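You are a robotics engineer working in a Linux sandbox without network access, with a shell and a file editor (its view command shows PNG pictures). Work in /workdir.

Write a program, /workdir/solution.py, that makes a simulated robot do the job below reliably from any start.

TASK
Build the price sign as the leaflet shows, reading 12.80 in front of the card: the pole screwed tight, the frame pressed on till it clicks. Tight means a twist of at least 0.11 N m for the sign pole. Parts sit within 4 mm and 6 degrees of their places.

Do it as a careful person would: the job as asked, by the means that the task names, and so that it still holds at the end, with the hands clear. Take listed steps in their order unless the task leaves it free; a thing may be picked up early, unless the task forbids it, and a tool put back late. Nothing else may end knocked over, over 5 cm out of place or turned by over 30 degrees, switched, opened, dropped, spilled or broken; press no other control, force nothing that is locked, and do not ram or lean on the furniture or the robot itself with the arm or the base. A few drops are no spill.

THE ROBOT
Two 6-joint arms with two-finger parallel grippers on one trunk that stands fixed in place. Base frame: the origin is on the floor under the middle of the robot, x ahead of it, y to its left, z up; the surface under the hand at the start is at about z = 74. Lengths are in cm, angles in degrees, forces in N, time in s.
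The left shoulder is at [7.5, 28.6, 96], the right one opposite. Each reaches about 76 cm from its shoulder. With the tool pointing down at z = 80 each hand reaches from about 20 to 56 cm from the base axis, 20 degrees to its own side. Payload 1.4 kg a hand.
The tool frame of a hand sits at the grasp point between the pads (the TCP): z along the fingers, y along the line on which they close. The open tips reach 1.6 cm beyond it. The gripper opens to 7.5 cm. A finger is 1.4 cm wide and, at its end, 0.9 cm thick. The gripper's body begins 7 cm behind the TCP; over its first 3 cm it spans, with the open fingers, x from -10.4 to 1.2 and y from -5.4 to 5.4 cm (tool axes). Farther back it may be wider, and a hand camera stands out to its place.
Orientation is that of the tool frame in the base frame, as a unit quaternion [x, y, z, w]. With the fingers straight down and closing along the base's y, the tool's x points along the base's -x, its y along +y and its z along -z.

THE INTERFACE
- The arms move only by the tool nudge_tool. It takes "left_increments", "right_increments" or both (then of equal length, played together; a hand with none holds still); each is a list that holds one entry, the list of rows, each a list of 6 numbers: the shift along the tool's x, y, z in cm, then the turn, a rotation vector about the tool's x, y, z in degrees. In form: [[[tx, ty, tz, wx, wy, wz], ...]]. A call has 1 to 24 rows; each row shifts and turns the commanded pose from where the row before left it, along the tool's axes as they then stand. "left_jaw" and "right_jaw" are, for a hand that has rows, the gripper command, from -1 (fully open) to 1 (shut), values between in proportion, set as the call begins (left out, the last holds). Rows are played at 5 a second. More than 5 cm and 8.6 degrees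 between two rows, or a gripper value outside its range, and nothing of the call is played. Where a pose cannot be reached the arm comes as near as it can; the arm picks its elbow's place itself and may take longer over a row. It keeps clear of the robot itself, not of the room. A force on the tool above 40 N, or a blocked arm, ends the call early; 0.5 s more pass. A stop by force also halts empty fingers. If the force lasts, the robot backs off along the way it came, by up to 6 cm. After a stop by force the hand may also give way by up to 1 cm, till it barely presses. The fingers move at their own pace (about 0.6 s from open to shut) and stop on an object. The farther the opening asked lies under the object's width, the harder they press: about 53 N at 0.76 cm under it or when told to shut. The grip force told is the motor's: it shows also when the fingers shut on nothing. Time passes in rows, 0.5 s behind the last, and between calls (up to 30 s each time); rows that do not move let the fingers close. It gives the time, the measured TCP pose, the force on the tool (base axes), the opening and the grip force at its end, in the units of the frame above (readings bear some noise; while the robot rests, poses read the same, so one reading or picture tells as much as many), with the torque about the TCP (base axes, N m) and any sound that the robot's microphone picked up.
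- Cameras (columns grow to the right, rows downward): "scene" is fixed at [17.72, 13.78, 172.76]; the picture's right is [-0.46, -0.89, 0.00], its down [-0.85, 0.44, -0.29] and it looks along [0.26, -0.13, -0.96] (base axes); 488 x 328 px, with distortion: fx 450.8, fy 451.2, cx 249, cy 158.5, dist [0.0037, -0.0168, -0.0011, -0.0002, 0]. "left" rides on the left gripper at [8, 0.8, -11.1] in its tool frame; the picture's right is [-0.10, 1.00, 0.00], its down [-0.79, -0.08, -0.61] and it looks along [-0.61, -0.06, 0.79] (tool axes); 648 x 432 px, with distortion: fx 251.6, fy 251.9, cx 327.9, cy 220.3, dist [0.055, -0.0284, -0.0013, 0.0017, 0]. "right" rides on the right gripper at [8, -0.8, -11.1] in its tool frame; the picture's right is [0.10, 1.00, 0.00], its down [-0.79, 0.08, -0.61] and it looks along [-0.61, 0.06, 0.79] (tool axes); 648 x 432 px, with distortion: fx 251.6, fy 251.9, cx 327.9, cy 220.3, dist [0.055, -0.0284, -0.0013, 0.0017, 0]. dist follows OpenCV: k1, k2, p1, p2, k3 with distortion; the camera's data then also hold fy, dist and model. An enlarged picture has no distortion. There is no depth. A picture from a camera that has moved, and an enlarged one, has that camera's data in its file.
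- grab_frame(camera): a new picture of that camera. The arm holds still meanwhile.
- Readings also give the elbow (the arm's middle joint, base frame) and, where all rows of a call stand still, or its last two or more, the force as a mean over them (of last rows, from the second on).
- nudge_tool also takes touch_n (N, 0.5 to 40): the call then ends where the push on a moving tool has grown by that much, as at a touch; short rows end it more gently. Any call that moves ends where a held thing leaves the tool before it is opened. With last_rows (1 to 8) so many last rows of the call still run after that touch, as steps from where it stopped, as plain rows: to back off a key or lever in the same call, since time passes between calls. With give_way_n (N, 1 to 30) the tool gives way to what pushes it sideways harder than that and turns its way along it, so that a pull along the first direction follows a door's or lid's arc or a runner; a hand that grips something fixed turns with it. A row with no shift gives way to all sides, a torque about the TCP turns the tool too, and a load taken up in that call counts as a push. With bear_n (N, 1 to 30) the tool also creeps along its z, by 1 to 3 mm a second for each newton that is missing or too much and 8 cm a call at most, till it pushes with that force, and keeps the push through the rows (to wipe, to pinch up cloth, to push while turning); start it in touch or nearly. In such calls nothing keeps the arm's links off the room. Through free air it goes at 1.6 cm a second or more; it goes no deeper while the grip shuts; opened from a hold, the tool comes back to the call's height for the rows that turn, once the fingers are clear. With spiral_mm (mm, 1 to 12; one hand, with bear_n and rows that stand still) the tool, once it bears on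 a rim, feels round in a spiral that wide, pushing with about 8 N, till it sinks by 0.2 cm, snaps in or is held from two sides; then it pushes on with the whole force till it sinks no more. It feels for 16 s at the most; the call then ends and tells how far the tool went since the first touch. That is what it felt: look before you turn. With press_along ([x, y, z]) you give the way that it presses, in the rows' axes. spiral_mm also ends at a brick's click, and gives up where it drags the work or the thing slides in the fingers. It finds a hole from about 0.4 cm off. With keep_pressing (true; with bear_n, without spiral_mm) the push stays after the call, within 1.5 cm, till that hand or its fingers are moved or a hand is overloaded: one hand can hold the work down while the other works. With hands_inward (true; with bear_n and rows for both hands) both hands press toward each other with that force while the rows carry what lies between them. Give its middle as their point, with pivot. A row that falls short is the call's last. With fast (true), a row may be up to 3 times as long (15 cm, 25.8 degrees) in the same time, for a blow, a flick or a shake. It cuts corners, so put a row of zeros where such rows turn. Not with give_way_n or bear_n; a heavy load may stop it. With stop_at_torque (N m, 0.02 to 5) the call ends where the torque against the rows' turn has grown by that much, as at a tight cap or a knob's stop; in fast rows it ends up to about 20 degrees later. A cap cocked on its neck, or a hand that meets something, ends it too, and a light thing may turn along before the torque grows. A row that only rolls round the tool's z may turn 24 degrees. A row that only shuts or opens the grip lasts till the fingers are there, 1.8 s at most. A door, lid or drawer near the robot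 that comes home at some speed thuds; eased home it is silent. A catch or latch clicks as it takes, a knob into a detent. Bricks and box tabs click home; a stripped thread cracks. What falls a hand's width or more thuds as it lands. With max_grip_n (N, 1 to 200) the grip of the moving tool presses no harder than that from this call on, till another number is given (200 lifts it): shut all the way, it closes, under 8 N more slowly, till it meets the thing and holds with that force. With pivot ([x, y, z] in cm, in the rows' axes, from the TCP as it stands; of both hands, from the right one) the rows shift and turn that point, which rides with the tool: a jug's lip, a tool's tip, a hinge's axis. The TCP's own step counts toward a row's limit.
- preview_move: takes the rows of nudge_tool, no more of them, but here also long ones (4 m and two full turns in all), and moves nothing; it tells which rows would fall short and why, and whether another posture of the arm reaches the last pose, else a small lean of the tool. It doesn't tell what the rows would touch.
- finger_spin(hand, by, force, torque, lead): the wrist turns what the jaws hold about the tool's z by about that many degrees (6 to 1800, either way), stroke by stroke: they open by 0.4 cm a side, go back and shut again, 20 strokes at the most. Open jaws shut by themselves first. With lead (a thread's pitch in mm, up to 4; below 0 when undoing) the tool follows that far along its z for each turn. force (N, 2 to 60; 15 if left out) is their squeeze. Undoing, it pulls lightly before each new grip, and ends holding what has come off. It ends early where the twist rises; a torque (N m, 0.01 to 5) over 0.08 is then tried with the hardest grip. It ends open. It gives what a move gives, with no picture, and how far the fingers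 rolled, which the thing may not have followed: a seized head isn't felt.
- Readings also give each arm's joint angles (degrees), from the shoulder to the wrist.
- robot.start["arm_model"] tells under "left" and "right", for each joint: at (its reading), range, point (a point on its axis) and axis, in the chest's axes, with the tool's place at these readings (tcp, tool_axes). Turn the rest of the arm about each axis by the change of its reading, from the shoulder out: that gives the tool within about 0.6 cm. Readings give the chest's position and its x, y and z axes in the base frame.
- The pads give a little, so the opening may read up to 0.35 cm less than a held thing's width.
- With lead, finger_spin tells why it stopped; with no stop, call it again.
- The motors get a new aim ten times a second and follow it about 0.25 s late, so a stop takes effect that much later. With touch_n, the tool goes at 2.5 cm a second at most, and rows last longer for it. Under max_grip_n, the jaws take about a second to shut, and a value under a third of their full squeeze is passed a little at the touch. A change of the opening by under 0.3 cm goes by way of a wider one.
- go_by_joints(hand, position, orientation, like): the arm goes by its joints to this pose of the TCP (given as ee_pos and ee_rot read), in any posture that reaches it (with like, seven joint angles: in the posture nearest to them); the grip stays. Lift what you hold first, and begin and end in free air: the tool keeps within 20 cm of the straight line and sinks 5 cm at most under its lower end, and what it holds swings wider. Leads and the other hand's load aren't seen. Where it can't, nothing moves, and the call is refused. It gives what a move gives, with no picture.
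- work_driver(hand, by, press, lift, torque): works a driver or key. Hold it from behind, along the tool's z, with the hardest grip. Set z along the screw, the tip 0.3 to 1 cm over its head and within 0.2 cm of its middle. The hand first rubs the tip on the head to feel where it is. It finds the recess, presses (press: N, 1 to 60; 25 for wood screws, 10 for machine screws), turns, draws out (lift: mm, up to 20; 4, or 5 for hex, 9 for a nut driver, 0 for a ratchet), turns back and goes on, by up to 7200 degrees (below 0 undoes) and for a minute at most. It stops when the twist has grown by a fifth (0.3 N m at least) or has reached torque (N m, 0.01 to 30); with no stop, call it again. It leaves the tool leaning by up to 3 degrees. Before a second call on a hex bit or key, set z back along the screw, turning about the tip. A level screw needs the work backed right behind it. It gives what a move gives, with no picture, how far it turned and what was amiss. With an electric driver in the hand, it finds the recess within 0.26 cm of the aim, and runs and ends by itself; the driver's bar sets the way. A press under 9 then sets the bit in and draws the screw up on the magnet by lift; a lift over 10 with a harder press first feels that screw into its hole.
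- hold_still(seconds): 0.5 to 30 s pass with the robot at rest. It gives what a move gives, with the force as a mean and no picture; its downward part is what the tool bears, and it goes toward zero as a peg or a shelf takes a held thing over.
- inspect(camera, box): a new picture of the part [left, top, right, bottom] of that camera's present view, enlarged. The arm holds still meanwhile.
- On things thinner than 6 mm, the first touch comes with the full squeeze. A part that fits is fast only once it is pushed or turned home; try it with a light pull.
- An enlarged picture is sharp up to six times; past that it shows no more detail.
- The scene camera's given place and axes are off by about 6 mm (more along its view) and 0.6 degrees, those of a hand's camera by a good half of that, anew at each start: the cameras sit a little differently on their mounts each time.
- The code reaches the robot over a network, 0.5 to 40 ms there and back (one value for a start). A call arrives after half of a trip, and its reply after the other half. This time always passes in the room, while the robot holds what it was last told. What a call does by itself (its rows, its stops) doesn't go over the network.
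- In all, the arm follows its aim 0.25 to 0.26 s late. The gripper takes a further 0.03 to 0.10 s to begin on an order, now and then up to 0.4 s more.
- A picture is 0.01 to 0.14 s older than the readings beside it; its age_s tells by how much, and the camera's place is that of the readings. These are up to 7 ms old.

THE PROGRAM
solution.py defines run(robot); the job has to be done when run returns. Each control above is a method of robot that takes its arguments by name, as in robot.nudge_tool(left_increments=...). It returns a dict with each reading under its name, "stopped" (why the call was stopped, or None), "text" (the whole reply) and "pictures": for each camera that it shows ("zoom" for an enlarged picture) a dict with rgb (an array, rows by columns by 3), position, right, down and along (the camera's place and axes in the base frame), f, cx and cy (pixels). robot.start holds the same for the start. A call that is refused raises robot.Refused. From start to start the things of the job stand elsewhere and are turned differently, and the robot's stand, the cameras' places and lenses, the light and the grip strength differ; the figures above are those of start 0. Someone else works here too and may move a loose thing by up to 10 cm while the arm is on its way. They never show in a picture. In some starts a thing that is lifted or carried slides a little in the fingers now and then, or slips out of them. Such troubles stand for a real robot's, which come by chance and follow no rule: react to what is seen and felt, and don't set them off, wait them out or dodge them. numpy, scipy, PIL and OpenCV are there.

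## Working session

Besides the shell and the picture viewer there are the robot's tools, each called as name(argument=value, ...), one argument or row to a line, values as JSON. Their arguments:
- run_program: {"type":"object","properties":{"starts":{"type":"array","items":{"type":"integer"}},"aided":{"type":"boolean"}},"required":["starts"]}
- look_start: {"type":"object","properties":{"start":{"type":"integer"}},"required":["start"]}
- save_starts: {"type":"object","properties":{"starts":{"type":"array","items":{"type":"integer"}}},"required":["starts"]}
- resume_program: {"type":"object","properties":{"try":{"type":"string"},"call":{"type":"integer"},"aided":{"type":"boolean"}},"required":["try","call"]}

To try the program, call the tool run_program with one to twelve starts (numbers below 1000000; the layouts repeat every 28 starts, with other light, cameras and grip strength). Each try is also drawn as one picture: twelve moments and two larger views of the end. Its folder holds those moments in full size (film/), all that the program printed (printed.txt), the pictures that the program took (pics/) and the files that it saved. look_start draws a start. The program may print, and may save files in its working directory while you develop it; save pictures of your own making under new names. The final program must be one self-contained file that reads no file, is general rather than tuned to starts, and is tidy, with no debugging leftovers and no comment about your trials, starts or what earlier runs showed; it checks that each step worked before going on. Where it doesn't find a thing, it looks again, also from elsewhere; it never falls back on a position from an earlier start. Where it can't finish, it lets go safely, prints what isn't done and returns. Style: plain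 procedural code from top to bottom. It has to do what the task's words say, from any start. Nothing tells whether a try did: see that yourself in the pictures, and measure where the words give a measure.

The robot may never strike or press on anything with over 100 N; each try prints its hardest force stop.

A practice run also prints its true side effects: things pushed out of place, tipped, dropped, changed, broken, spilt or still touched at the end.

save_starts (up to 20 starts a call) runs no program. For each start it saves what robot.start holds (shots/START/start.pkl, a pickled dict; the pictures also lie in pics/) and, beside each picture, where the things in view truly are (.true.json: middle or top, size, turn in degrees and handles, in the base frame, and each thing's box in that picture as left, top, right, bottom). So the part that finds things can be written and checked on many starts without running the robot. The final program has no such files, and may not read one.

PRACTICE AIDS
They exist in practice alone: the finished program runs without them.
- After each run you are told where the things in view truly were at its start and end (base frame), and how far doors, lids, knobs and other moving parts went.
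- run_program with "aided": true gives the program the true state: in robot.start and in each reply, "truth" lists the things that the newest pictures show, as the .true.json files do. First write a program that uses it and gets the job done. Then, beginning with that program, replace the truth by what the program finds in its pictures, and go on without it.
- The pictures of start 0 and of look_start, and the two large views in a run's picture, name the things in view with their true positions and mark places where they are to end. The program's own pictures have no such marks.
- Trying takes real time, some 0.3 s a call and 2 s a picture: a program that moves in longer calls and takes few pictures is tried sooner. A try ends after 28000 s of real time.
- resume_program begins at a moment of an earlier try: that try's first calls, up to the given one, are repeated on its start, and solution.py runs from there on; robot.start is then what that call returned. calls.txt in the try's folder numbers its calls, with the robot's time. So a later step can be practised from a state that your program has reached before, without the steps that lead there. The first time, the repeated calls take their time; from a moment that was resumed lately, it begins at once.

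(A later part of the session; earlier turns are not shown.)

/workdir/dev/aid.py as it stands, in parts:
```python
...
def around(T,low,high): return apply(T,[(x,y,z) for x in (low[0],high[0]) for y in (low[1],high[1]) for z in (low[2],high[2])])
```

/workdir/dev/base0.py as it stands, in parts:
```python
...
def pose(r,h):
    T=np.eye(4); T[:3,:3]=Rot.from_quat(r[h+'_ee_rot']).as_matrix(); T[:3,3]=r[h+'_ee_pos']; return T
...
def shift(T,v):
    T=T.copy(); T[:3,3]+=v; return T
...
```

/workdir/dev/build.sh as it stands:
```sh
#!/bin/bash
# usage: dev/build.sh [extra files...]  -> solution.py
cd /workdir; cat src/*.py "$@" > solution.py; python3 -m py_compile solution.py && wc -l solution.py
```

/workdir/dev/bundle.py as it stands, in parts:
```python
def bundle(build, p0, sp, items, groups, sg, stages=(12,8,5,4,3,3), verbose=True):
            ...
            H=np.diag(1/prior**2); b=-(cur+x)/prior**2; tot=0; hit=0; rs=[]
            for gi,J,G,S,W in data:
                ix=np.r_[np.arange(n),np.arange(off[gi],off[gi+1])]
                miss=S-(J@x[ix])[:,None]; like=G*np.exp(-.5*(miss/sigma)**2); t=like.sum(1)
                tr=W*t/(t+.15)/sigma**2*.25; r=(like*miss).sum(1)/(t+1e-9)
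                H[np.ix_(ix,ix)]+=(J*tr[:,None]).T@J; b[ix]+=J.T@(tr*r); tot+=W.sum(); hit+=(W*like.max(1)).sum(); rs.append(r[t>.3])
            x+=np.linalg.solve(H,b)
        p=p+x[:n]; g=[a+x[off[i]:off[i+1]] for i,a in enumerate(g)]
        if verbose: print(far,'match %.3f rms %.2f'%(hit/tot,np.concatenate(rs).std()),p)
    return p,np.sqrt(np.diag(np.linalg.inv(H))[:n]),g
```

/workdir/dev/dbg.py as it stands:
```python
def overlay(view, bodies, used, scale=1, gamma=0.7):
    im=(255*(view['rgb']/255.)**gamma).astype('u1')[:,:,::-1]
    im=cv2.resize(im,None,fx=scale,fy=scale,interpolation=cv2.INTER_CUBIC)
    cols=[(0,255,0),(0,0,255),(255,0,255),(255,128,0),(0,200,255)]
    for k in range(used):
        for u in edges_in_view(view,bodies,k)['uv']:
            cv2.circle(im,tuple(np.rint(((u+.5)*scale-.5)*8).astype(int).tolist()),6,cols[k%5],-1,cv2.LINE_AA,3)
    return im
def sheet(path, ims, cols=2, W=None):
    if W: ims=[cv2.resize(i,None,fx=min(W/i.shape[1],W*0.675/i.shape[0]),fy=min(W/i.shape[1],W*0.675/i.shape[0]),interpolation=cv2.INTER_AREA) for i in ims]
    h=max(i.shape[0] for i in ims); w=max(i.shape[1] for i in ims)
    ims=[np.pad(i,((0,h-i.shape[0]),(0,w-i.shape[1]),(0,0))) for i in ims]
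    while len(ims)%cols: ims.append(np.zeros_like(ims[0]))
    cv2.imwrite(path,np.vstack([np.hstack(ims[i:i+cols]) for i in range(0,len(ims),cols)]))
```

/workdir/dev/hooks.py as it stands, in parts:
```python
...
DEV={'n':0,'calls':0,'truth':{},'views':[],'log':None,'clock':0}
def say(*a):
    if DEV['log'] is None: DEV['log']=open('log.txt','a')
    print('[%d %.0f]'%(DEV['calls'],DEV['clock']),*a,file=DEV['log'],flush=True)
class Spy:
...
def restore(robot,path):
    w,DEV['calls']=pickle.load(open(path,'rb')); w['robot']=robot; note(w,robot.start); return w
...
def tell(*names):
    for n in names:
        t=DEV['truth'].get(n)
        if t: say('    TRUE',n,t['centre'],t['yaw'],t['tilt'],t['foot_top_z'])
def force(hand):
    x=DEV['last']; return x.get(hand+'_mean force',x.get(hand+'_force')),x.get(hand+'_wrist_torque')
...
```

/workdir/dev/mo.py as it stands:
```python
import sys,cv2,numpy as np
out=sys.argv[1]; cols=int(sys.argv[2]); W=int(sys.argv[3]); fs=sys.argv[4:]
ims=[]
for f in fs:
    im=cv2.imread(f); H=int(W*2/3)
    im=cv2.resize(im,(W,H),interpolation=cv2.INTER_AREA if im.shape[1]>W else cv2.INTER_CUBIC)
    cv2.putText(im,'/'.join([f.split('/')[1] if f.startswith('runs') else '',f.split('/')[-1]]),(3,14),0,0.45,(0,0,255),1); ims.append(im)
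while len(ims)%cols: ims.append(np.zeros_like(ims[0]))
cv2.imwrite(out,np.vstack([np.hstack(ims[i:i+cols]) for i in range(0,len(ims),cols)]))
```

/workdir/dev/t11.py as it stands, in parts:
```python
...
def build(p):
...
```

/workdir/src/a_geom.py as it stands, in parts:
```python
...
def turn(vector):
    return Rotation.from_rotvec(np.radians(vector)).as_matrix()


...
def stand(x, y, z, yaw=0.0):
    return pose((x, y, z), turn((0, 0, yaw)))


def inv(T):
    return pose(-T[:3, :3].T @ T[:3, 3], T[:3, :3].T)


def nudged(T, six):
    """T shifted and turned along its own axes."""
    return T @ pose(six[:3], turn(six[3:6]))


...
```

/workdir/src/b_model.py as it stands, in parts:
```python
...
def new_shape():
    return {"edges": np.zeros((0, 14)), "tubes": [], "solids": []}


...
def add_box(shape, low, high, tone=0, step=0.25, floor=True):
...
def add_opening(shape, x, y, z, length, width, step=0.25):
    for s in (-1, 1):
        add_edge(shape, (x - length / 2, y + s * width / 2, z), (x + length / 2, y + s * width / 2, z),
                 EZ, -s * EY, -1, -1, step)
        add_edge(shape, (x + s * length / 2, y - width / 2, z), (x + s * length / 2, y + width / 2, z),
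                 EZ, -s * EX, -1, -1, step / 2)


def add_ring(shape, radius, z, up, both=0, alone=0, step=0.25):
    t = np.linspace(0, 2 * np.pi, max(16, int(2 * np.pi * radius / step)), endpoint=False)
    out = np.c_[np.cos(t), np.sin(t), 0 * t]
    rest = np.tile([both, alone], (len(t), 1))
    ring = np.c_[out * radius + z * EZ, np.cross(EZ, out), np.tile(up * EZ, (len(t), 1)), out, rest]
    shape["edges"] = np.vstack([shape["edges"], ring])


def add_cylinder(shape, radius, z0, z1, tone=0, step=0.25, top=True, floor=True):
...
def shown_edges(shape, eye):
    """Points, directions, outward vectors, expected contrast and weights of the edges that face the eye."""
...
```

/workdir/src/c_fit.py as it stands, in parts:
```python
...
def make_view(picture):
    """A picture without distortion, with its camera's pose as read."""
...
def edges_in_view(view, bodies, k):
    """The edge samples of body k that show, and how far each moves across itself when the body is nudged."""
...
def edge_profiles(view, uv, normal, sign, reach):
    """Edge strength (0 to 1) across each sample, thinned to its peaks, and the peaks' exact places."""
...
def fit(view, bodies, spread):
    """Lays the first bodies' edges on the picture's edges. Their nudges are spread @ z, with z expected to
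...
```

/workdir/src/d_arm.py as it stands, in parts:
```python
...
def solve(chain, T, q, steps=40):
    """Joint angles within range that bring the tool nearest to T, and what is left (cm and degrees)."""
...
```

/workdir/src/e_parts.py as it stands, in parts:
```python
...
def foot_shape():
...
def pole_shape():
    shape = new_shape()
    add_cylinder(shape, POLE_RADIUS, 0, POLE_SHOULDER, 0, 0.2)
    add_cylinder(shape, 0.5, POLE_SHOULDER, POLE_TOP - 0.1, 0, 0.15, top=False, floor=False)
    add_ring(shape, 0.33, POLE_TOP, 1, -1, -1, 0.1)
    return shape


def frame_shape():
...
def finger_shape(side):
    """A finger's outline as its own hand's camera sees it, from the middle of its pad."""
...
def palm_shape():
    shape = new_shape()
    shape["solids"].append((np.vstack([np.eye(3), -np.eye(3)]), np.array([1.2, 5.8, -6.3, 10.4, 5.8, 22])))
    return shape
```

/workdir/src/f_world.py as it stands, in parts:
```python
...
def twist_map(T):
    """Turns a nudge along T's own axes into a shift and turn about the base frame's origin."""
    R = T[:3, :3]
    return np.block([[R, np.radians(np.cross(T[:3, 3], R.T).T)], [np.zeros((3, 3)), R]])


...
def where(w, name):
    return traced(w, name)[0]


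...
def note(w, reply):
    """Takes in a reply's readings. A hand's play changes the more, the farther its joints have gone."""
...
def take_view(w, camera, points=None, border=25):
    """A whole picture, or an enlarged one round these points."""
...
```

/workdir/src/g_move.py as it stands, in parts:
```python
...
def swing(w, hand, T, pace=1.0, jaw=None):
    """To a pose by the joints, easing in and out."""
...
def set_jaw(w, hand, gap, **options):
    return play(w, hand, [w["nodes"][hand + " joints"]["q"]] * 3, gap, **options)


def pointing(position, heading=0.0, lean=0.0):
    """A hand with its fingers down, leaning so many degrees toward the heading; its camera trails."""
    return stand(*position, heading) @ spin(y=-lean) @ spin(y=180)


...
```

```bash
cd /workdir; cut -c1-520 runs/010_start0/log.txt; tail -3 runs/010_start0/calls.txt | cut -c1-200; ls runs/010_start0 | head -50 | tr '\n' ' '
```

```text
[1 0] obs 1 l f843 lF-1=0.79 lF1=0.90 0.2s
[2 0] obs 2 r f851 rF-1=0.87 rF1=0.90 0.1s
[4 2] obs 3 l f252 foot=0.80 board=0.82 rack=0.85 easel=0.87 pole=0.76 frame=0.80 tile8=0.80 tile3=0.72 tile5=0.68 tile2=0.47 tile9=0.43 tile1=0.41 card=0.16 2.3s
[6 6] obs 4 l f252 foot=0.78 board=0.69 rack=0.86 easel=0.88 pole=0.82 frame=0.80 tile8=0.80 tile0=0.80 tile9=0.70 card=0.76 0.5s
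[8 9] obs 5 l f252 foot=0.78 board=0.70 rack=0.88 easel=0.86 pole=0.84 frame=0.81 tile8=0.86 tile3=0.83 tile0=0.69 tile9=0.59 tile1=0.44 card=0.81 0.7s
[11 14] obs 6 r f252 foot=0.83 board=0.84 rack=0.78 easel=0.81 pole=0.58 frame=0.65 tile8=0.76 tile3=0.89 tile5=0.86 tile2=0.81 tile0=0.72 tile9=0.71 tile1=0.76 card=0.88 1.4s
[13 17] obs 7 r f252 foot=0.77 board=0.87 rack=0.59 easel=0.80 frame=0.59 tile8=0.80 tile3=0.87 tile5=0.88 tile2=0.87 tile0=0.77 tile9=0.85 tile1=0.90 card=0.83 0.7s
[14 21]     foot [43.06  5.44 73.97] yaw -90.0 up [ 0.03 -0.02]
[14 21]     board [40.62 26.69 74.05] yaw -86.6 up [-0.05 -0.  ]
[14 21]     pole [35.5  26.43 75.19] yaw -87.0 up [0.11 0.06]
[14 21]     frame [50.41 27.64 73.92] yaw 111.8 up [0.25 0.04]
[14 21]     rack [ 37.59 -14.4   74.  ] yaw -94.4 up [-0.01  0.04]
[14 21]     easel [ 48.81 -16.97  74.01] yaw -94.1 up [-0.01 -0.02]
[14 21] [ 0.09  0.78  1.52  0.92 -1.71  0.19] [ 0.82 -0.05  0.04  0.21  1.53 -0.45]
[14 21] CHECKPOINT survey
[21 26] obs 8 l f252 foot=0.71 board=0.80 rack=0.88 easel=0.85 pole=0.66 frame=0.79 tile8=0.71 tile0=0.63 tile9=0.42 card=0.77 lF-1=0.98 lF1=0.79 0.5s
[22 26] obs 9 l f776 pole=0.58 board=0.74 0.2s
[27 32] left 0.06520563967753523
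[28 32] obs 10 l f252 foot=0.63 board=0.86 rack=0.91 easel=0.90 pole=0.55 frame=0.73 tile0=0.67 card=0.69 lF-1=0.98 lF1=0.90 0.5s
[30 34] left 0.060150978538426346
[31 36]   nudge_tool {'max_grip_n': 25} | None | left joints allow a turn about the tool's z of: [120.0, -120.0]
[32 37] gap {'left': 2.13, 'right': 7.48} ([1.57, -0.12, -0.01], [0.01, -0.02, -0.03])
[32 37] [[-0.17 -0.99 -0.01 -0.12]
 [-0.99  0.17 -0.   -0.01]
 [ 0.    0.01 -1.    7.85]
 [ 0.    0.    0.    1.  ]]
[33 39] lift ([1.3, 0.0, -1.8], [-0.01, -0.04, 0.01])
[33 39]     TRUE sign pole [35.7, 26.4, 83.1] -87.0 0 [77.8, 88.3]
[33 39]     TRUE peg board [40.7, 26.6, 75.2] -87.0 0 [74.0, 76.4]
[34 39] obs 11 l f252 foot=0.67 board=0.83 rack=0.89 easel=0.88 frame=0.78 tile8=0.82 tile0=0.61 tile9=0.28 card=0.73 pole=0.58 lF-1=0.98 lF1=0.85 1.0s
[35 39] obs 12 l f572 pole=0.51 lF-1=0.97 lF1=0.90 0.1s
[35 39] [[-0.17 -0.99 -0.   -0.18]
 [-0.99  0.17  0.01 -0.04]
 [-0.    0.   -1.    7.89]
 [ 0.    0.    0.    1.  ]]
[44 50] obs 13 l f252 foot=0.84 board=0.84 rack=0.85 easel=0.85 frame=0.76 tile8=0.92 tile3=0.89 tile5=0.88 tile2=0.70 tile0=0.77 tile9=0.62 tile1=0.47 pole=0.62 0.7s
[45 50] obs 14 l f512 pole=0.60 foot=0.81 0.1s
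[45 50] [[-0.17 -0.99 -0.   -0.18]
 [-0.99  0.17  0.01 -0.05]
 [-0.    0.   -1.    7.88]
 [ 0.    0.    0.    1.  ]]
[50 55] 0.011543461385169127
[51 55] obs 15 l f576 pole=0.60 foot=0.79 0.1s
[53 56] 0.024344660702380908
[53 56]     pole [43.1   5.45 77.53] yaw -113.8 up [0.01 0.01]
[53 56]     foot [43.12  5.46 73.93] yaw -90.0 up [ 0.14 -0.15]
[53 56]     TRUE sign pole [43.3, 5.5, 82.6] -114.0 0 [77.3, 87.8]
[53 56]     TRUE sign foot [43.1, 5.5, 75.6] -90.0 0 [74.0, 77.2]
[53 56] ([0.9, -1.1, -1.2], [-0.01, -0.01, 0.0])
[53 56] CHECKPOINT overstud
[54 57]     pole [43.04  5.49 77.3 ] yaw -113.8 up [0.01 0.02]
[54 57] ([2.3, -0.7, -0.5], [0.02, 0.03, 0.0])
[55 58]     pole [43.05  5.41 77.17] yaw -113.9 up [-0.1   0.05]
[55 58] ([8.0, -5.8, 0.3], [0.1, 0.09, -0.06])
[56 59]     pole [43.04  5.48 76.91] yaw -113.8 up [0.01 0.02]
[56 59] ([1.5, -1.6, -0.4], [0.06, 0.06, 0.03])
[57 60]     pole [42.98  5.46 76.63] yaw -113.8 up [0.01 0.02]
[57 60] ([-0.3, 0.5, -0.7], [0.04, 0.04, 0.05])
[58 61]     pole [42.98  5.48 76.52] yaw -113.8 up [-0.13 -0.06]
[58 61] ([1.5, -2.7, 1.8], [0.11, -0.12, -0.03])
[59 62]     pole [43.    5.47 76.51] yaw -113.8 up [-0.1   0.05]
[59 62] ([7.9, -6.7, 3.7], [0.17, 0.11, 0.01])
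[60 62] obs 16 l f561 pole=0.62 foot=0.79 0.1s
[60 62]     TRUE sign pole [43.1, 5.5, 81.6] -114.0 0 [76.4, 86.9]
[60 62]     TRUE sign foot [43.1, 5.5, 75.6] -90.0 0 [74.0, 77.2]
[60 62] CHECKPOINT onstud
[61 127]   finger_spin {'hand': 'left', 'by': 720, 'force': 15, 'torque': 0.16, 'lead': 1.25} | None | fingers rolled: 101.0 strokes: 4
[61 127]     left [42.76  5.29 82.14] yaw 21.8 up [ 1.04 -0.13]
[61 127] {'left': 7.48, 'right': 7.48} ([0.22, 0.07, 0.16], [0.03, -0.01, 0.03])
[62 127]     TRUE sign pole [43.1, 5.5, 81.6] 147.0 0 [76.4, 86.9]
[62 127]     TRUE sign foot [43.1, 5.5, 75.6] -90.0 0 [74.0, 77.2]
[63 197]   finger_spin {'hand': 'left', 'by': 720, 'force': 15, 'torque': 0.16, 'lead': 1.25} | None | fingers rolled: 3.0 strokes: 3
[63 197]     left [42.66  5.27 80.21] yaw 21.9 up [ 1.68 -0.34]
[63 197] {'left': 7.47, 'right': 7.48} ([1.47, -1.25, 2.48], [0.06, 0.06, 0.03])
[64 197]     TRUE sign pole [43.1, 5.5, 81.6] 144.0 0 [76.4, 86.9]
[64 197]     TRUE sign foot [43.1, 5.5, 75.6] -90.0 0 [74.0, 77.2]
62 126.8 s grab_frame
63 197.4 s finger_spin
64 197.4 s grab_frame
calls.txt ck_onstud.pkl ck_overstud.pkl ck_survey.pkl film film.png log.txt o001.jpg o002.jpg o003.jpg o004.jpg o005.jpg o006.jpg o007.jpg o008.jpg o009.jpg o010.jpg o011.jpg o012.jpg o013.jpg o014.jpg o015.jpg o016.jpg pics printed.txt solution.py v001.pkl v002.pkl v003.pkl v004.pkl v005.pkl v006.pkl v007.pkl v008.pkl v009.pkl v010.pkl v011.pkl v012.pkl v013.pkl v014.pkl v015.pkl v016.pkl 
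```

```bash
cd /workdir && ls runs/010_start0/pics | tail -8 | tr '\n' ' '; python3 dev/mo.py dev/a.png 2 648 runs/010_start0/o009.jpg runs/010_start0/o012.jpg runs/010_start0/o015.jpg runs/010_start0/o016.jpg; cat runs/010_start0/printed.txt | head -20
```

```text
059_zoom.json 059_zoom.png 070_zoom.json 070_zoom.png 073_left.json 073_left.png 076_left.json 076_left.png 
```

View /workdir/dev/a.png

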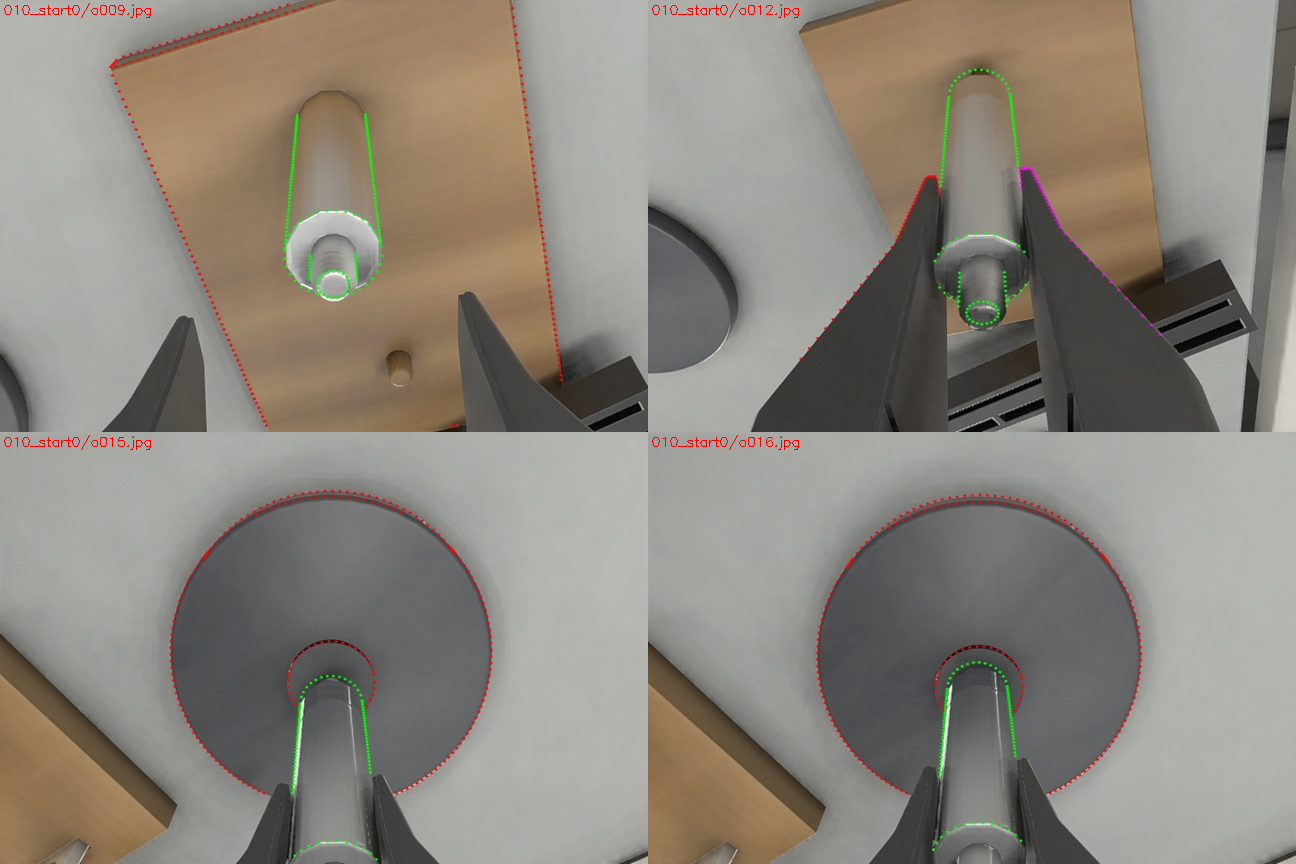

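```bash
cd /workdir && cat > dev/run.py <<'E'


def run(robot):
    try: main(Spy(robot))
    except Exception: say(traceback.format_exc()); print(traceback.format_exc()[-600:])
E
cat > dev/ck.sh <<'E'
#!/bin/bash
# embed a checkpoint: dev/ck.sh runs/xxx/ck_tag.pkl
cd /workdir; python3 - "$1" <<'P'
import sys,zlib,base64,pickle
w,n=pickle.load(open(sys.argv[1],'rb'))
for v in w['lens'].values(): v.pop('rgb',None); v.pop('tones',None)
open('dev/ckdata.py','w').write("\nimport zlib,base64\nCK=%r\ndef restore(robot):\n    w,DEV['calls']=pickle.loads(zlib.decompress(base64.b64decode(CK))); w['robot']=robot; note(w,robot.start); return w\n"%base64.b64encode(zlib.compress(pickle.dumps((w,n)))).decode())
print('resume at call',n)
P
E
chmod +x dev/ck.sh; dev/ck.sh runs/010_start0/ck_onstud.pkl
cat > dev/m2.py <<'E'
def main(robot):
    w=restore(robot); h='left'
    say(robot.start['text'][:900])
    swing(w,'right',pointing((38,-14,99),80,10)); 
    def side(tag):
        v=take_view(w,'right',around(where(w,'foot'),(-2,-2,0),(2,2,5))); cv2.imwrite(tag+'.jpg',v['rgb'][:,:,::-1]); tell('sign pole','sign foot')
    side('s0')
    def roll(deg,step,**k):
        n=int(round(abs(deg)/step)); r=note(w,robot.nudge_tool(left_increments=[[[0,0,0,0,0,deg/n]]*n],**k)); say('roll',deg,'q6 %.1f'%w['nodes']['left joints']['q'][5],'z %.2f'%where(w,h)[2,3],force(h)); return r
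    for k in range(5): roll(20,5)
    side('s1')
    for stroke in range(3):
        set_jaw(w,h,3.2); roll(-200,20); set_jaw(w,h,0)
        for k in range(5): roll(40,8)
        side('s%d'%(stroke+2))
E
dev/build.sh dev/hooks.py dev/aid.py dev/ckdata.py dev/run.py dev/m2.py
```

```text
resume at call 60
827 solution.py
```

resume_program(
  try="010_start0",
  call=60,
  aided=true,
)

```text
start 0: the program ran to its end; ended at 113 s after 35 calls; force stops 0; side effects: none; picture: runs/011_start0/film.png
truly, at the start (base frame, cm): number one tile middle [40.9, -19.6, 77.6], turned -94.0 degrees; number two tile middle [33.6, -21.7, 77.6], turned -94.0 degrees; number eight tile middle [34.7, -6.1, 77.6], turned -94.0 degrees; number zero tile middle [41.7, -9.3, 77.6], turned -94.0 degrees; rice wine card middle [48.8, -16.7, 80.5], turned -94.0 degrees; sign pole middle [35.7, 26.3, 80.4], turned -87.0 degrees; number frame middle [50.5, 27.6, 77.0], turned 111.0 degrees; number five tile middle [33.9, -16.5, 77.6], turned -94.0 degrees; number three tile middle [34.3, -11.3, 77.6], turned -94.0 degrees; number nine tile middle [41.3, -14.4, 77.6], turned -94.0 degrees; tile holder middle [37.7, -14.2, 75.0], turned -94.0 degrees; sign foot middle [43.1, 5.5, 75.6], turned -90.0 degrees; card holder middle [48.9, -16.7, 75.2], turned -94.0 degrees; peg board middle [40.7, 26.6, 75.2], turned -87.0 degrees; display hook middle [34.4, -45.1, 78.7], turned -90.0 degrees; display hook middle [34.4, -50.5, 78.7], turned -90.0 degrees
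truly, at the end (base frame, cm): number one tile middle [40.9, -19.6, 77.6], turned -94.0 degrees; number two tile middle [33.6, -21.7, 77.6], turned -94.0 degrees; number eight tile middle [34.7, -6.1, 77.6], turned -94.0 degrees; number zero tile middle [41.7, -9.3, 77.6], turned -94.0 degrees; rice wine card middle [48.8, -16.7, 80.5], turned -94.0 degrees; sign pole middle [55.7, 8.0, 75.1], turned 38.0 degrees; number frame middle [50.5, 27.6, 77.0], turned 111.0 degrees; sign foot middle [43.1, 5.5, 75.6], turned -90.0 degrees; number three tile middle [34.3, -11.3, 77.6], turned -94.0 degrees; number nine tile middle [41.3, -14.4, 77.6], turned -94.0 degrees; number five tile middle [33.9, -16.5, 77.6], turned -94.0 degrees; tile holder middle [37.7, -14.2, 75.0], turned -94.0 degrees; peg board middle [40.7, 26.6, 75.2], turned -87.0 degrees; card holder middle [48.9, -16.7, 75.2], turned -94.0 degrees; leaflet middle [69.5, 12.8, 87.3], turned -94.0 degrees; display hook middle [34.4, -45.1, 78.7], turned -90.0 degrees
```

```bash
cd /workdir && cut -c1-300 runs/011_start0/log.txt | grep -v "sign foot"; python3 dev/mo.py dev/a.png 3 430 runs/011_start0/s0.jpg runs/011_start0/s1.jpg runs/011_start0/s2.jpg
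```

```text
[60 62] 2.23 times; it has an f, cx and cy of its own
[62 65]     TRUE sign pole [43.4, 5.4, 82.5] -114.0 1 [77.2, 87.7]
[63 67] roll 20 q6 -17.0 z 85.14 ([-6.3, 4.7, 2.2], [-0.11, 0.0, 0.12])
[64 68] roll 20 q6 -34.9 z 85.19 ([2.1, -2.6, 6.7], [0.04, 0.12, 0.05])
[65 70] roll 20 q6 -49.0 z 85.22 ([7.1, -6.8, 4.8], [0.11, 0.12, 0.1])
[66 70] roll 20 q6 -49.1 z 85.18 ([1.2, -1.6, 5.3], [-0.05, 0.17, 0.03])
[67 71] roll 20 q6 -49.1 z 85.18 ([2.1, -1.1, 5.1], [0.0, 0.13, 0.07])
[68 71]     TRUE sign pole [43.1, 5.3, 82.5] -168.0 1 [77.2, 87.7]
[70 75] roll -200 q6 117.4 z 83.73 ([0.2, 0.8, -0.9], [0.01, 0.07, -0.05])
[72 79] roll 40 q6 77.4 z 84.25 ([-9.4, 4.7, 0.5], [-0.13, -0.06, 0.1])
[73 81] roll 40 q6 39.4 z 84.31 ([-10.9, 5.8, -0.6], [0.0, -0.14, 0.1])
[74 82] roll 40 q6 2.4 z 84.29 ([-5.2, 3.1, -1.4], [0.0, -0.06, 0.07])
[75 84] roll 40 q6 -34.1 z 83.79 ([0.0, 0.0, -0.7], [0.07, -0.07, 0.03])
[76 85] roll 40 q6 -53.1 z 83.74 ([8.4, -6.7, -1.4], [-0.12, -0.02, 0.11])
[77 85]     TRUE sign pole [55.7, 8.0, 75.1] 38.0 90 [73.6, 76.7]
[79 89] roll -200 q6 117.5 z 83.67 ([2.8, -1.7, -0.7], [0.03, -0.02, 0.0])
[81 93] roll 40 q6 77.0 z 84.28 ([-8.7, 4.1, -0.7], [-0.05, -0.11, 0.03])
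[82 94] roll 40 q6 39.4 z 84.35 ([-8.2, 5.0, -0.5], [-0.1, -0.08, 0.05])
[83 96] roll 40 q6 2.5 z 84.40 ([7.4, -4.7, -0.6], [0.03, 0.06, 0.03])
[84 97] roll 40 q6 -33.9 z 83.69 ([-5.2, 4.0, -0.4], [0.04, -0.06, 0.09])
[85 99] roll 40 q6 -71.7 z 83.58 ([-3.1, 3.1, -0.2], [-0.06, 0.0, 0.07])
[86 99]     TRUE sign pole [55.7, 8.0, 75.1] 38.0 90 [73.6, 76.7]
[88 103] roll -200 q6 117.6 z 83.74 ([-5.1, 3.2, -0.5], [0.04, -0.11, -0.08])
[90 107] roll 40 q6 77.5 z 84.30 ([-10.0, 4.6, -1.1], [-0.1, -0.1, 0.08])
[91 108] roll 40 q6 39.4 z 84.40 ([-6.1, 3.3, -2.3], [-0.12, -0.07, 0.04])
[92 110] roll 40 q6 2.5 z 84.36 ([9.5, -5.9, -0.4], [0.1, 0.06, 0.07])
[93 111] roll 40 q6 -33.9 z 83.69 ([1.0, -0.2, -0.5], [0.01, -0.04, 0.04])
[94 113] roll 40 q6 -71.7 z 83.63 ([-2.5, 2.9, -0.2], [0.11, 0.05, 0.04])
[95 113]     TRUE sign pole [55.7, 8.0, 75.1] 38.0 90 [73.6, 76.7]
```

View /workdir/dev/a.png

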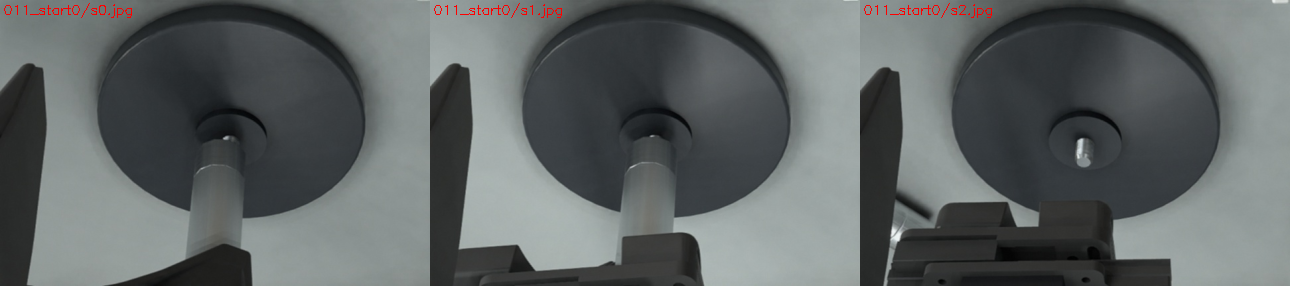

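```bash
cd /workdir && cat > dev/lib.py <<'E'
import pickle,glob,json,time,sys,os
for f in sorted(glob.glob('/workdir/src/*.py'))+['/workdir/dev/dbg.py']: exec(compile(open(f).read(),f,'exec'))
np.set_printoptions(precision=2,suppress=True,linewidth=200)
def loadv(path):
    d=pickle.load(open(path,'rb')); d['tones']=cv2.GaussianBlur(np.log(d['rgb'].astype(np.float32)+16),(0,0),.8); return d
def bundle(build,p0,sp,items,stages=(8,6,4,3,3),sg=(1,1,1,5,5,5)):
    """items: dicts view, T (camera frame), others [(shape,T)]"""
    p=np.array(p0,float); n=len(p); sg=np.array(sg,float)
    for far in stages:
        sh=build(p); shd=[build(p+1e-5*e) for e in np.eye(n)]; data=[]
        for i,it in enumerate(items):
            v,T=it['view'],it['T']; e=edges_in_view(v,[(sh,T)]+it['others'],0)
            if not len(e['uv']): continue
            eye=inv(T)[:3,3]; base=shown_edges(sh,eye); idx=np.abs(base[None,:,:3]-e['points'][:,None]).sum(2).argmin(1)
            Jp=np.zeros((len(idx),n))
            for j,s in enumerate(shd):
                b=shown_edges(s,eye)
                if b.shape==base.shape: Jp[:,j]=(e['rate'][:,:3]*(b[idx,:3]-base[idx,:3])).sum(1)*1e5
            G,S=edge_profiles(v,e['uv'],e['normal'],e['sign'],far); data.append((i,np.c_[Jp,e['rate']],G,S,e['weight']))
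        N=n+6*len(items); x=np.zeros(N); prior=np.r_[sp,np.tile(sg,len(items))]; cur=np.r_[p-p0,np.zeros(N-n)]
        for sigma in np.geomspace(max(1,far/2.5),max(1,far/6),6):
            H=np.diag(1/prior**2); b=-(cur+x)/prior**2; tot=hit=0; rs=[]
            for i,J,G,S,W in data:
                ix=np.r_[np.arange(n),n+6*i+np.arange(6)]
                miss=S-(J@x[ix])[:,None]; like=G*np.exp(-.5*(miss/sigma)**2); t=like.sum(1)
                tr=W*t/(t+.15)/sigma**2*.25; r=(like*miss).sum(1)/(t+1e-9)
                H[np.ix_(ix,ix)]+=(J*tr[:,None]).T@J; b[ix]+=J.T@(tr*r); tot+=W.sum(); hit+=(W*like.max(1)).sum(); rs.append(r[t>.3]); items[i]['m']=(W*like.max(1)).sum()/W.sum()
            x+=np.linalg.solve(H,b)
        p=p+x[:n]
        for i,it in enumerate(items): it['T']=nudged(it['T'],x[n+6*i:n+6*i+6])
        print(far,'match %.3f rms %.2f'%(hit/tot,np.concatenate(rs).std()),np.round(p,3).tolist())
    print('sd',np.round(np.sqrt(np.diag(np.linalg.inv(H))[:n]),3).tolist())
    return p
def crop(it,shape,scale=None,size=(430,290)):
    v=it['view']; e=edges_in_view(v,[(shape,it['T'])]+it['others'],0); lo,hi=e['uv'].min(0)-10,e['uv'].max(0)+10
    s=min(size[0]/(hi-lo)[0],size[1]/(hi-lo)[1]); im=overlay(v,[(shape,it['T'])]+it['others'],1,scale=s)
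    c=((lo+hi)/2*s).astype(int); im=cv2.copyMakeBorder(im,400,400,400,400,0); return im[400+c[1]-size[1]//2:400+c[1]+size[1]//2,400+c[0]-size[0]//2:400+c[0]+size[0]//2]
E
cat > dev/t12.py <<'E'
exec(open('dev/lib.py').read())
def picview(png):
    j=json.load(open(png[:-4]+'.json')); j['rgb']=cv2.imread(png)[:,:,::-1]; return make_view(j)
def hand(v,h,gap):
    M={'left':pose((8.05,.79,-10.95),turn((-28.45,-31.37,91.78))),'right':pose((8.03,-.79,-11.05),turn((-30.56,-27.7,81.1)))}[h]
    return [(palm_shape(),inv(M))]+[(finger_shape(s),inv(M)@shift(y=s*gap/2)) for s in(-1,1)]
def locate(v,shape,W,others):
    T=inv(v['read'])@W; L=np.linalg.solve(twist_map(T),np.eye(6))@np.diag([.7,.7,.7,2,2,2])
    z,c,m,a=fit(v,[(shape,T)]+others,L); return dict(view=v,T=nudged(T,L@z),others=others),m[0]
LOG,P=pickle.load(open('runs/006_start0/log.pkl','rb'))
def from6(ids,shape,W):
    out=[]
    for i in ids:
        v=make_view(P[i]); it,m=locate(v,shape,W,hand(v,P[i]['cam'],7.48)); print(i,'%.2f'%m,end='; '); out.append(it)
    return out
def fromrun(run,ids,name):
    out=[]
    for i in ids:
        v=loadv(f'runs/{run}/v{i:03d}.pkl'); h=v['camera'].split()[0]
        oth=[(palm_shape(),v['poses'][h])]+[(finger_shape(s),v['poses'][f'{h} finger {s}']) for s in(-1,1)]
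        if name!='pole': oth.append((pole_shape(),v['poses']['pole']))
        out.append(dict(view=v,T=v['poses'][name],others=oth))
    return out
if __name__=='__main__':
    def foot(p):
        s=new_shape(); add_cylinder(s,6,0,p[0],-1); add_cylinder(s,p[1],p[0],p[2],floor=False); add_cylinder(s,p[3],p[2],p[5]-.1,0,.15,top=False,floor=False); add_ring(s,p[4],p[5],1,-1,-1,.1); return s
    items=from6([1,2,4],foot_shape(),stand(43.1,5.5,74))+fromrun('010_start0',[14,15,16,13],'foot')
    for f in sorted(glob.glob('runs/011_start0/pics/*zoom.png'))[-3:-2]:
        v=picview(f); it,m=locate(v,foot_shape(),stand(43.1,5.5,74),hand(v,'right',7.48)); print(f,m); items.append(it)
    LOG,Q=pickle.load(open('runs/009_start0/log.pkl','rb')); v=make_view(Q[1]); items.append(locate(v,foot_shape(),stand(43.1,5.5,74),hand(v,'left',7.48))[0])
    p=bundle(foot,[1.3,1.6,2,.4,.3,3.2],[.3,.3,.3,.1,.1,.01],items,stages=(12,8,6,4,3,3))
    sheet('dev/a.png',[crop(items[i],foot(p)) for i in (1,2,5,7,8,0)],3)
E
python3 dev/t12.py
```

```text
1 0.84; 2 0.81; 4 0.73; runs/011_start0/pics/091_zoom.png 0.6297955291528743
12 match 0.828 rms 0.51 [1.139, 1.634, 1.93, 0.368, 0.304, 3.199]
8 match 0.802 rms 0.52 [1.073, 1.617, 1.934, 0.373, 0.298, 3.195]
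6 match 0.777 rms 0.47 [1.033, 1.61, 1.922, 0.377, 0.295, 3.191]
4 match 0.779 rms 0.46 [1.031, 1.61, 1.921, 0.377, 0.294, 3.191]
3 match 0.780 rms 0.46 [1.031, 1.61, 1.921, 0.377, 0.294, 3.191]
3 match 0.780 rms 0.46 [1.03, 1.61, 1.921, 0.377, 0.294, 3.191]
sd [0.021, 0.008, 0.024, 0.015, 0.012, 0.01]
```

View /workdir/dev/a.png

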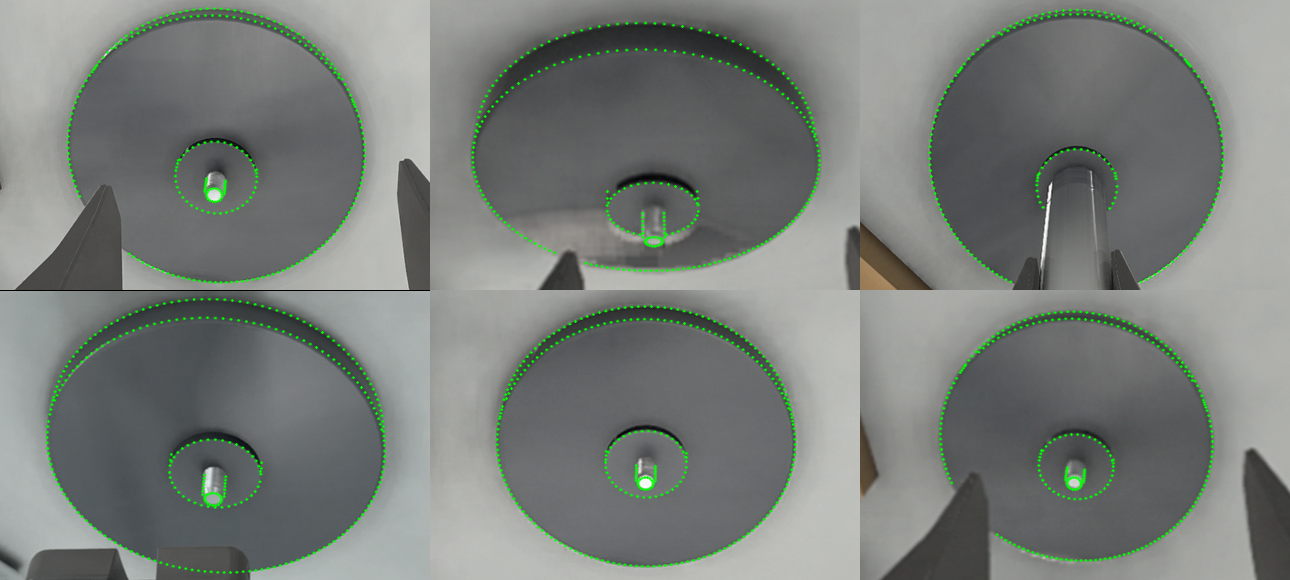

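```bash
cd /workdir && cat > dev/t13.py <<'E'
exec(open('dev/t12.py').read().split("if __name__")[0])
def pole(p):
    s=new_shape(); add_cylinder(s,p[0],0,p[1],0,.2); add_cylinder(s,p[2],p[1],p[3],0,.15,top=False,floor=False); add_ring(s,p[4],p[5],1,-1,-1,.1); return s
items=from6([7,12,1],pole_shape(),stand(35.7,26.3,75.2))+fromrun('010_start0',[9,12,14,15,11,10,8],'pole')
p=bundle(pole,[1.08,9.2,.5,10.4,.33,10.5],[.01,.4,.1,.1,.1,.01],items,stages=(12,8,6,4,3,3))
ims=[crop(items[i],pole(p),size=(430,380)) for i in (0,1,4)]
def frame(p):
    s=new_shape(); add_box(s,(-8.8,-1.5,p[0]),(8.8,1.5,p[1]),-1); add_box(s,(-p[2],p[3],p[1]),(p[2],p[4],6.1),floor=False); add_cylinder(s,p[5],0,p[0],-1,top=False)
    for x in(-p[6],-p[7],p[7],p[6]): add_opening(s,x,p[8],p[1],p[9],p[10])
    add_opening(s,0,p[11],p[1],p[12],p[13]); return s
items=from6([9,10,11,12,13,14,1,4],frame_shape(),stand(50.5,27.6,74,111))+fromrun('010_start0',[10,11,8,4,5],'frame')
p=bundle(frame,[2.6,4.9,.62,-.95,-.45,1.3,6.55,2.65,-.7,3.58,.78,.93,16.6,.47],np.full(14,.2),items,stages=(10,8,6,4,3,3))
print([round(i['m'],2) for i in items])
ims+=[crop(items[i],frame(p),size=(430,380)) for i in (2,5,7)]
sheet('dev/a.png',ims,3)
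E
python3 dev/t13.py
```

```text
7 0.65; 12 0.56; 1 0.63; 12 match 0.619 rms 0.77 [1.078, 9.2, 0.501, 10.4, 0.339, 10.504]
8 match 0.590 rms 0.58 [1.084, 9.047, 0.499, 10.4, 0.353, 10.5]
6 match 0.565 rms 0.51 [1.086, 9.039, 0.499, 10.4, 0.365, 10.5]
4 match 0.594 rms 0.47 [1.085, 9.035, 0.498, 10.4, 0.369, 10.5]
3 match 0.597 rms 0.45 [1.084, 9.034, 0.498, 10.4, 0.369, 10.5]
3 match 0.597 rms 0.45 [1.084, 9.035, 0.498, 10.4, 0.368, 10.5]
sd [0.009, 0.023, 0.01, 0.1, 0.007, 0.01]
9 0.82; 10 0.78; 11 0.63; 12 0.86; 13 0.88; 14 0.80; 1 0.77; 4 0.71; 10 match 0.815 rms 0.63 [2.539, 4.72, 0.656, -0.968, -0.453, 1.157, 6.598, 2.685, -0.715, 3.573, 0.73, 0.905, 16.607, 0.413]
8 match 0.798 rms 0.55 [2.536, 4.673, 0.635, -0.938, -0.428, 1.077, 6.597, 2.687, -0.713, 3.569, 0.735, 0.908, 16.596, 0.417]
6 match 0.759 rms 0.46 [2.638, 4.719, 0.628, -0.961, -0.462, 1.059, 6.587, 2.685, -0.716, 3.559, 0.734, 0.903, 16.577, 0.422]
4 match 0.771 rms 0.45 [2.664, 4.727, 0.634, -0.951, -0.454, 1.048, 6.592, 2.687, -0.713, 3.558, 0.736, 0.909, 16.579, 0.426]
3 match 0.778 rms 0.44 [2.696, 4.757, 0.637, -0.966, -0.464, 1.063, 6.59, 2.689, -0.713, 3.555, 0.736, 0.909, 16.58, 0.427]
3 match 0.783 rms 0.44 [2.718, 4.768, 0.642, -0.967, -0.465, 1.05, 6.589, 2.689, -0.713, 3.553, 0.736, 0.91, 16.577, 0.428]
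sd [0.037, 0.028, 0.012, 0.017, 0.017, 0.026, 0.013, 0.008, 0.004, 0.012, 0.006, 0.004, 0.051, 0.005]
[np.float64(0.81), np.float64(0.81), np.float64(0.73), np.float64(0.83), np.float64(0.86), np.float64(0.64), np.float64(0.78), np.float64(0.7), np.float64(0.8), np.float64(0.8), np.float64(0.73), np.float64(0.79), np.float64(0.79)]
```

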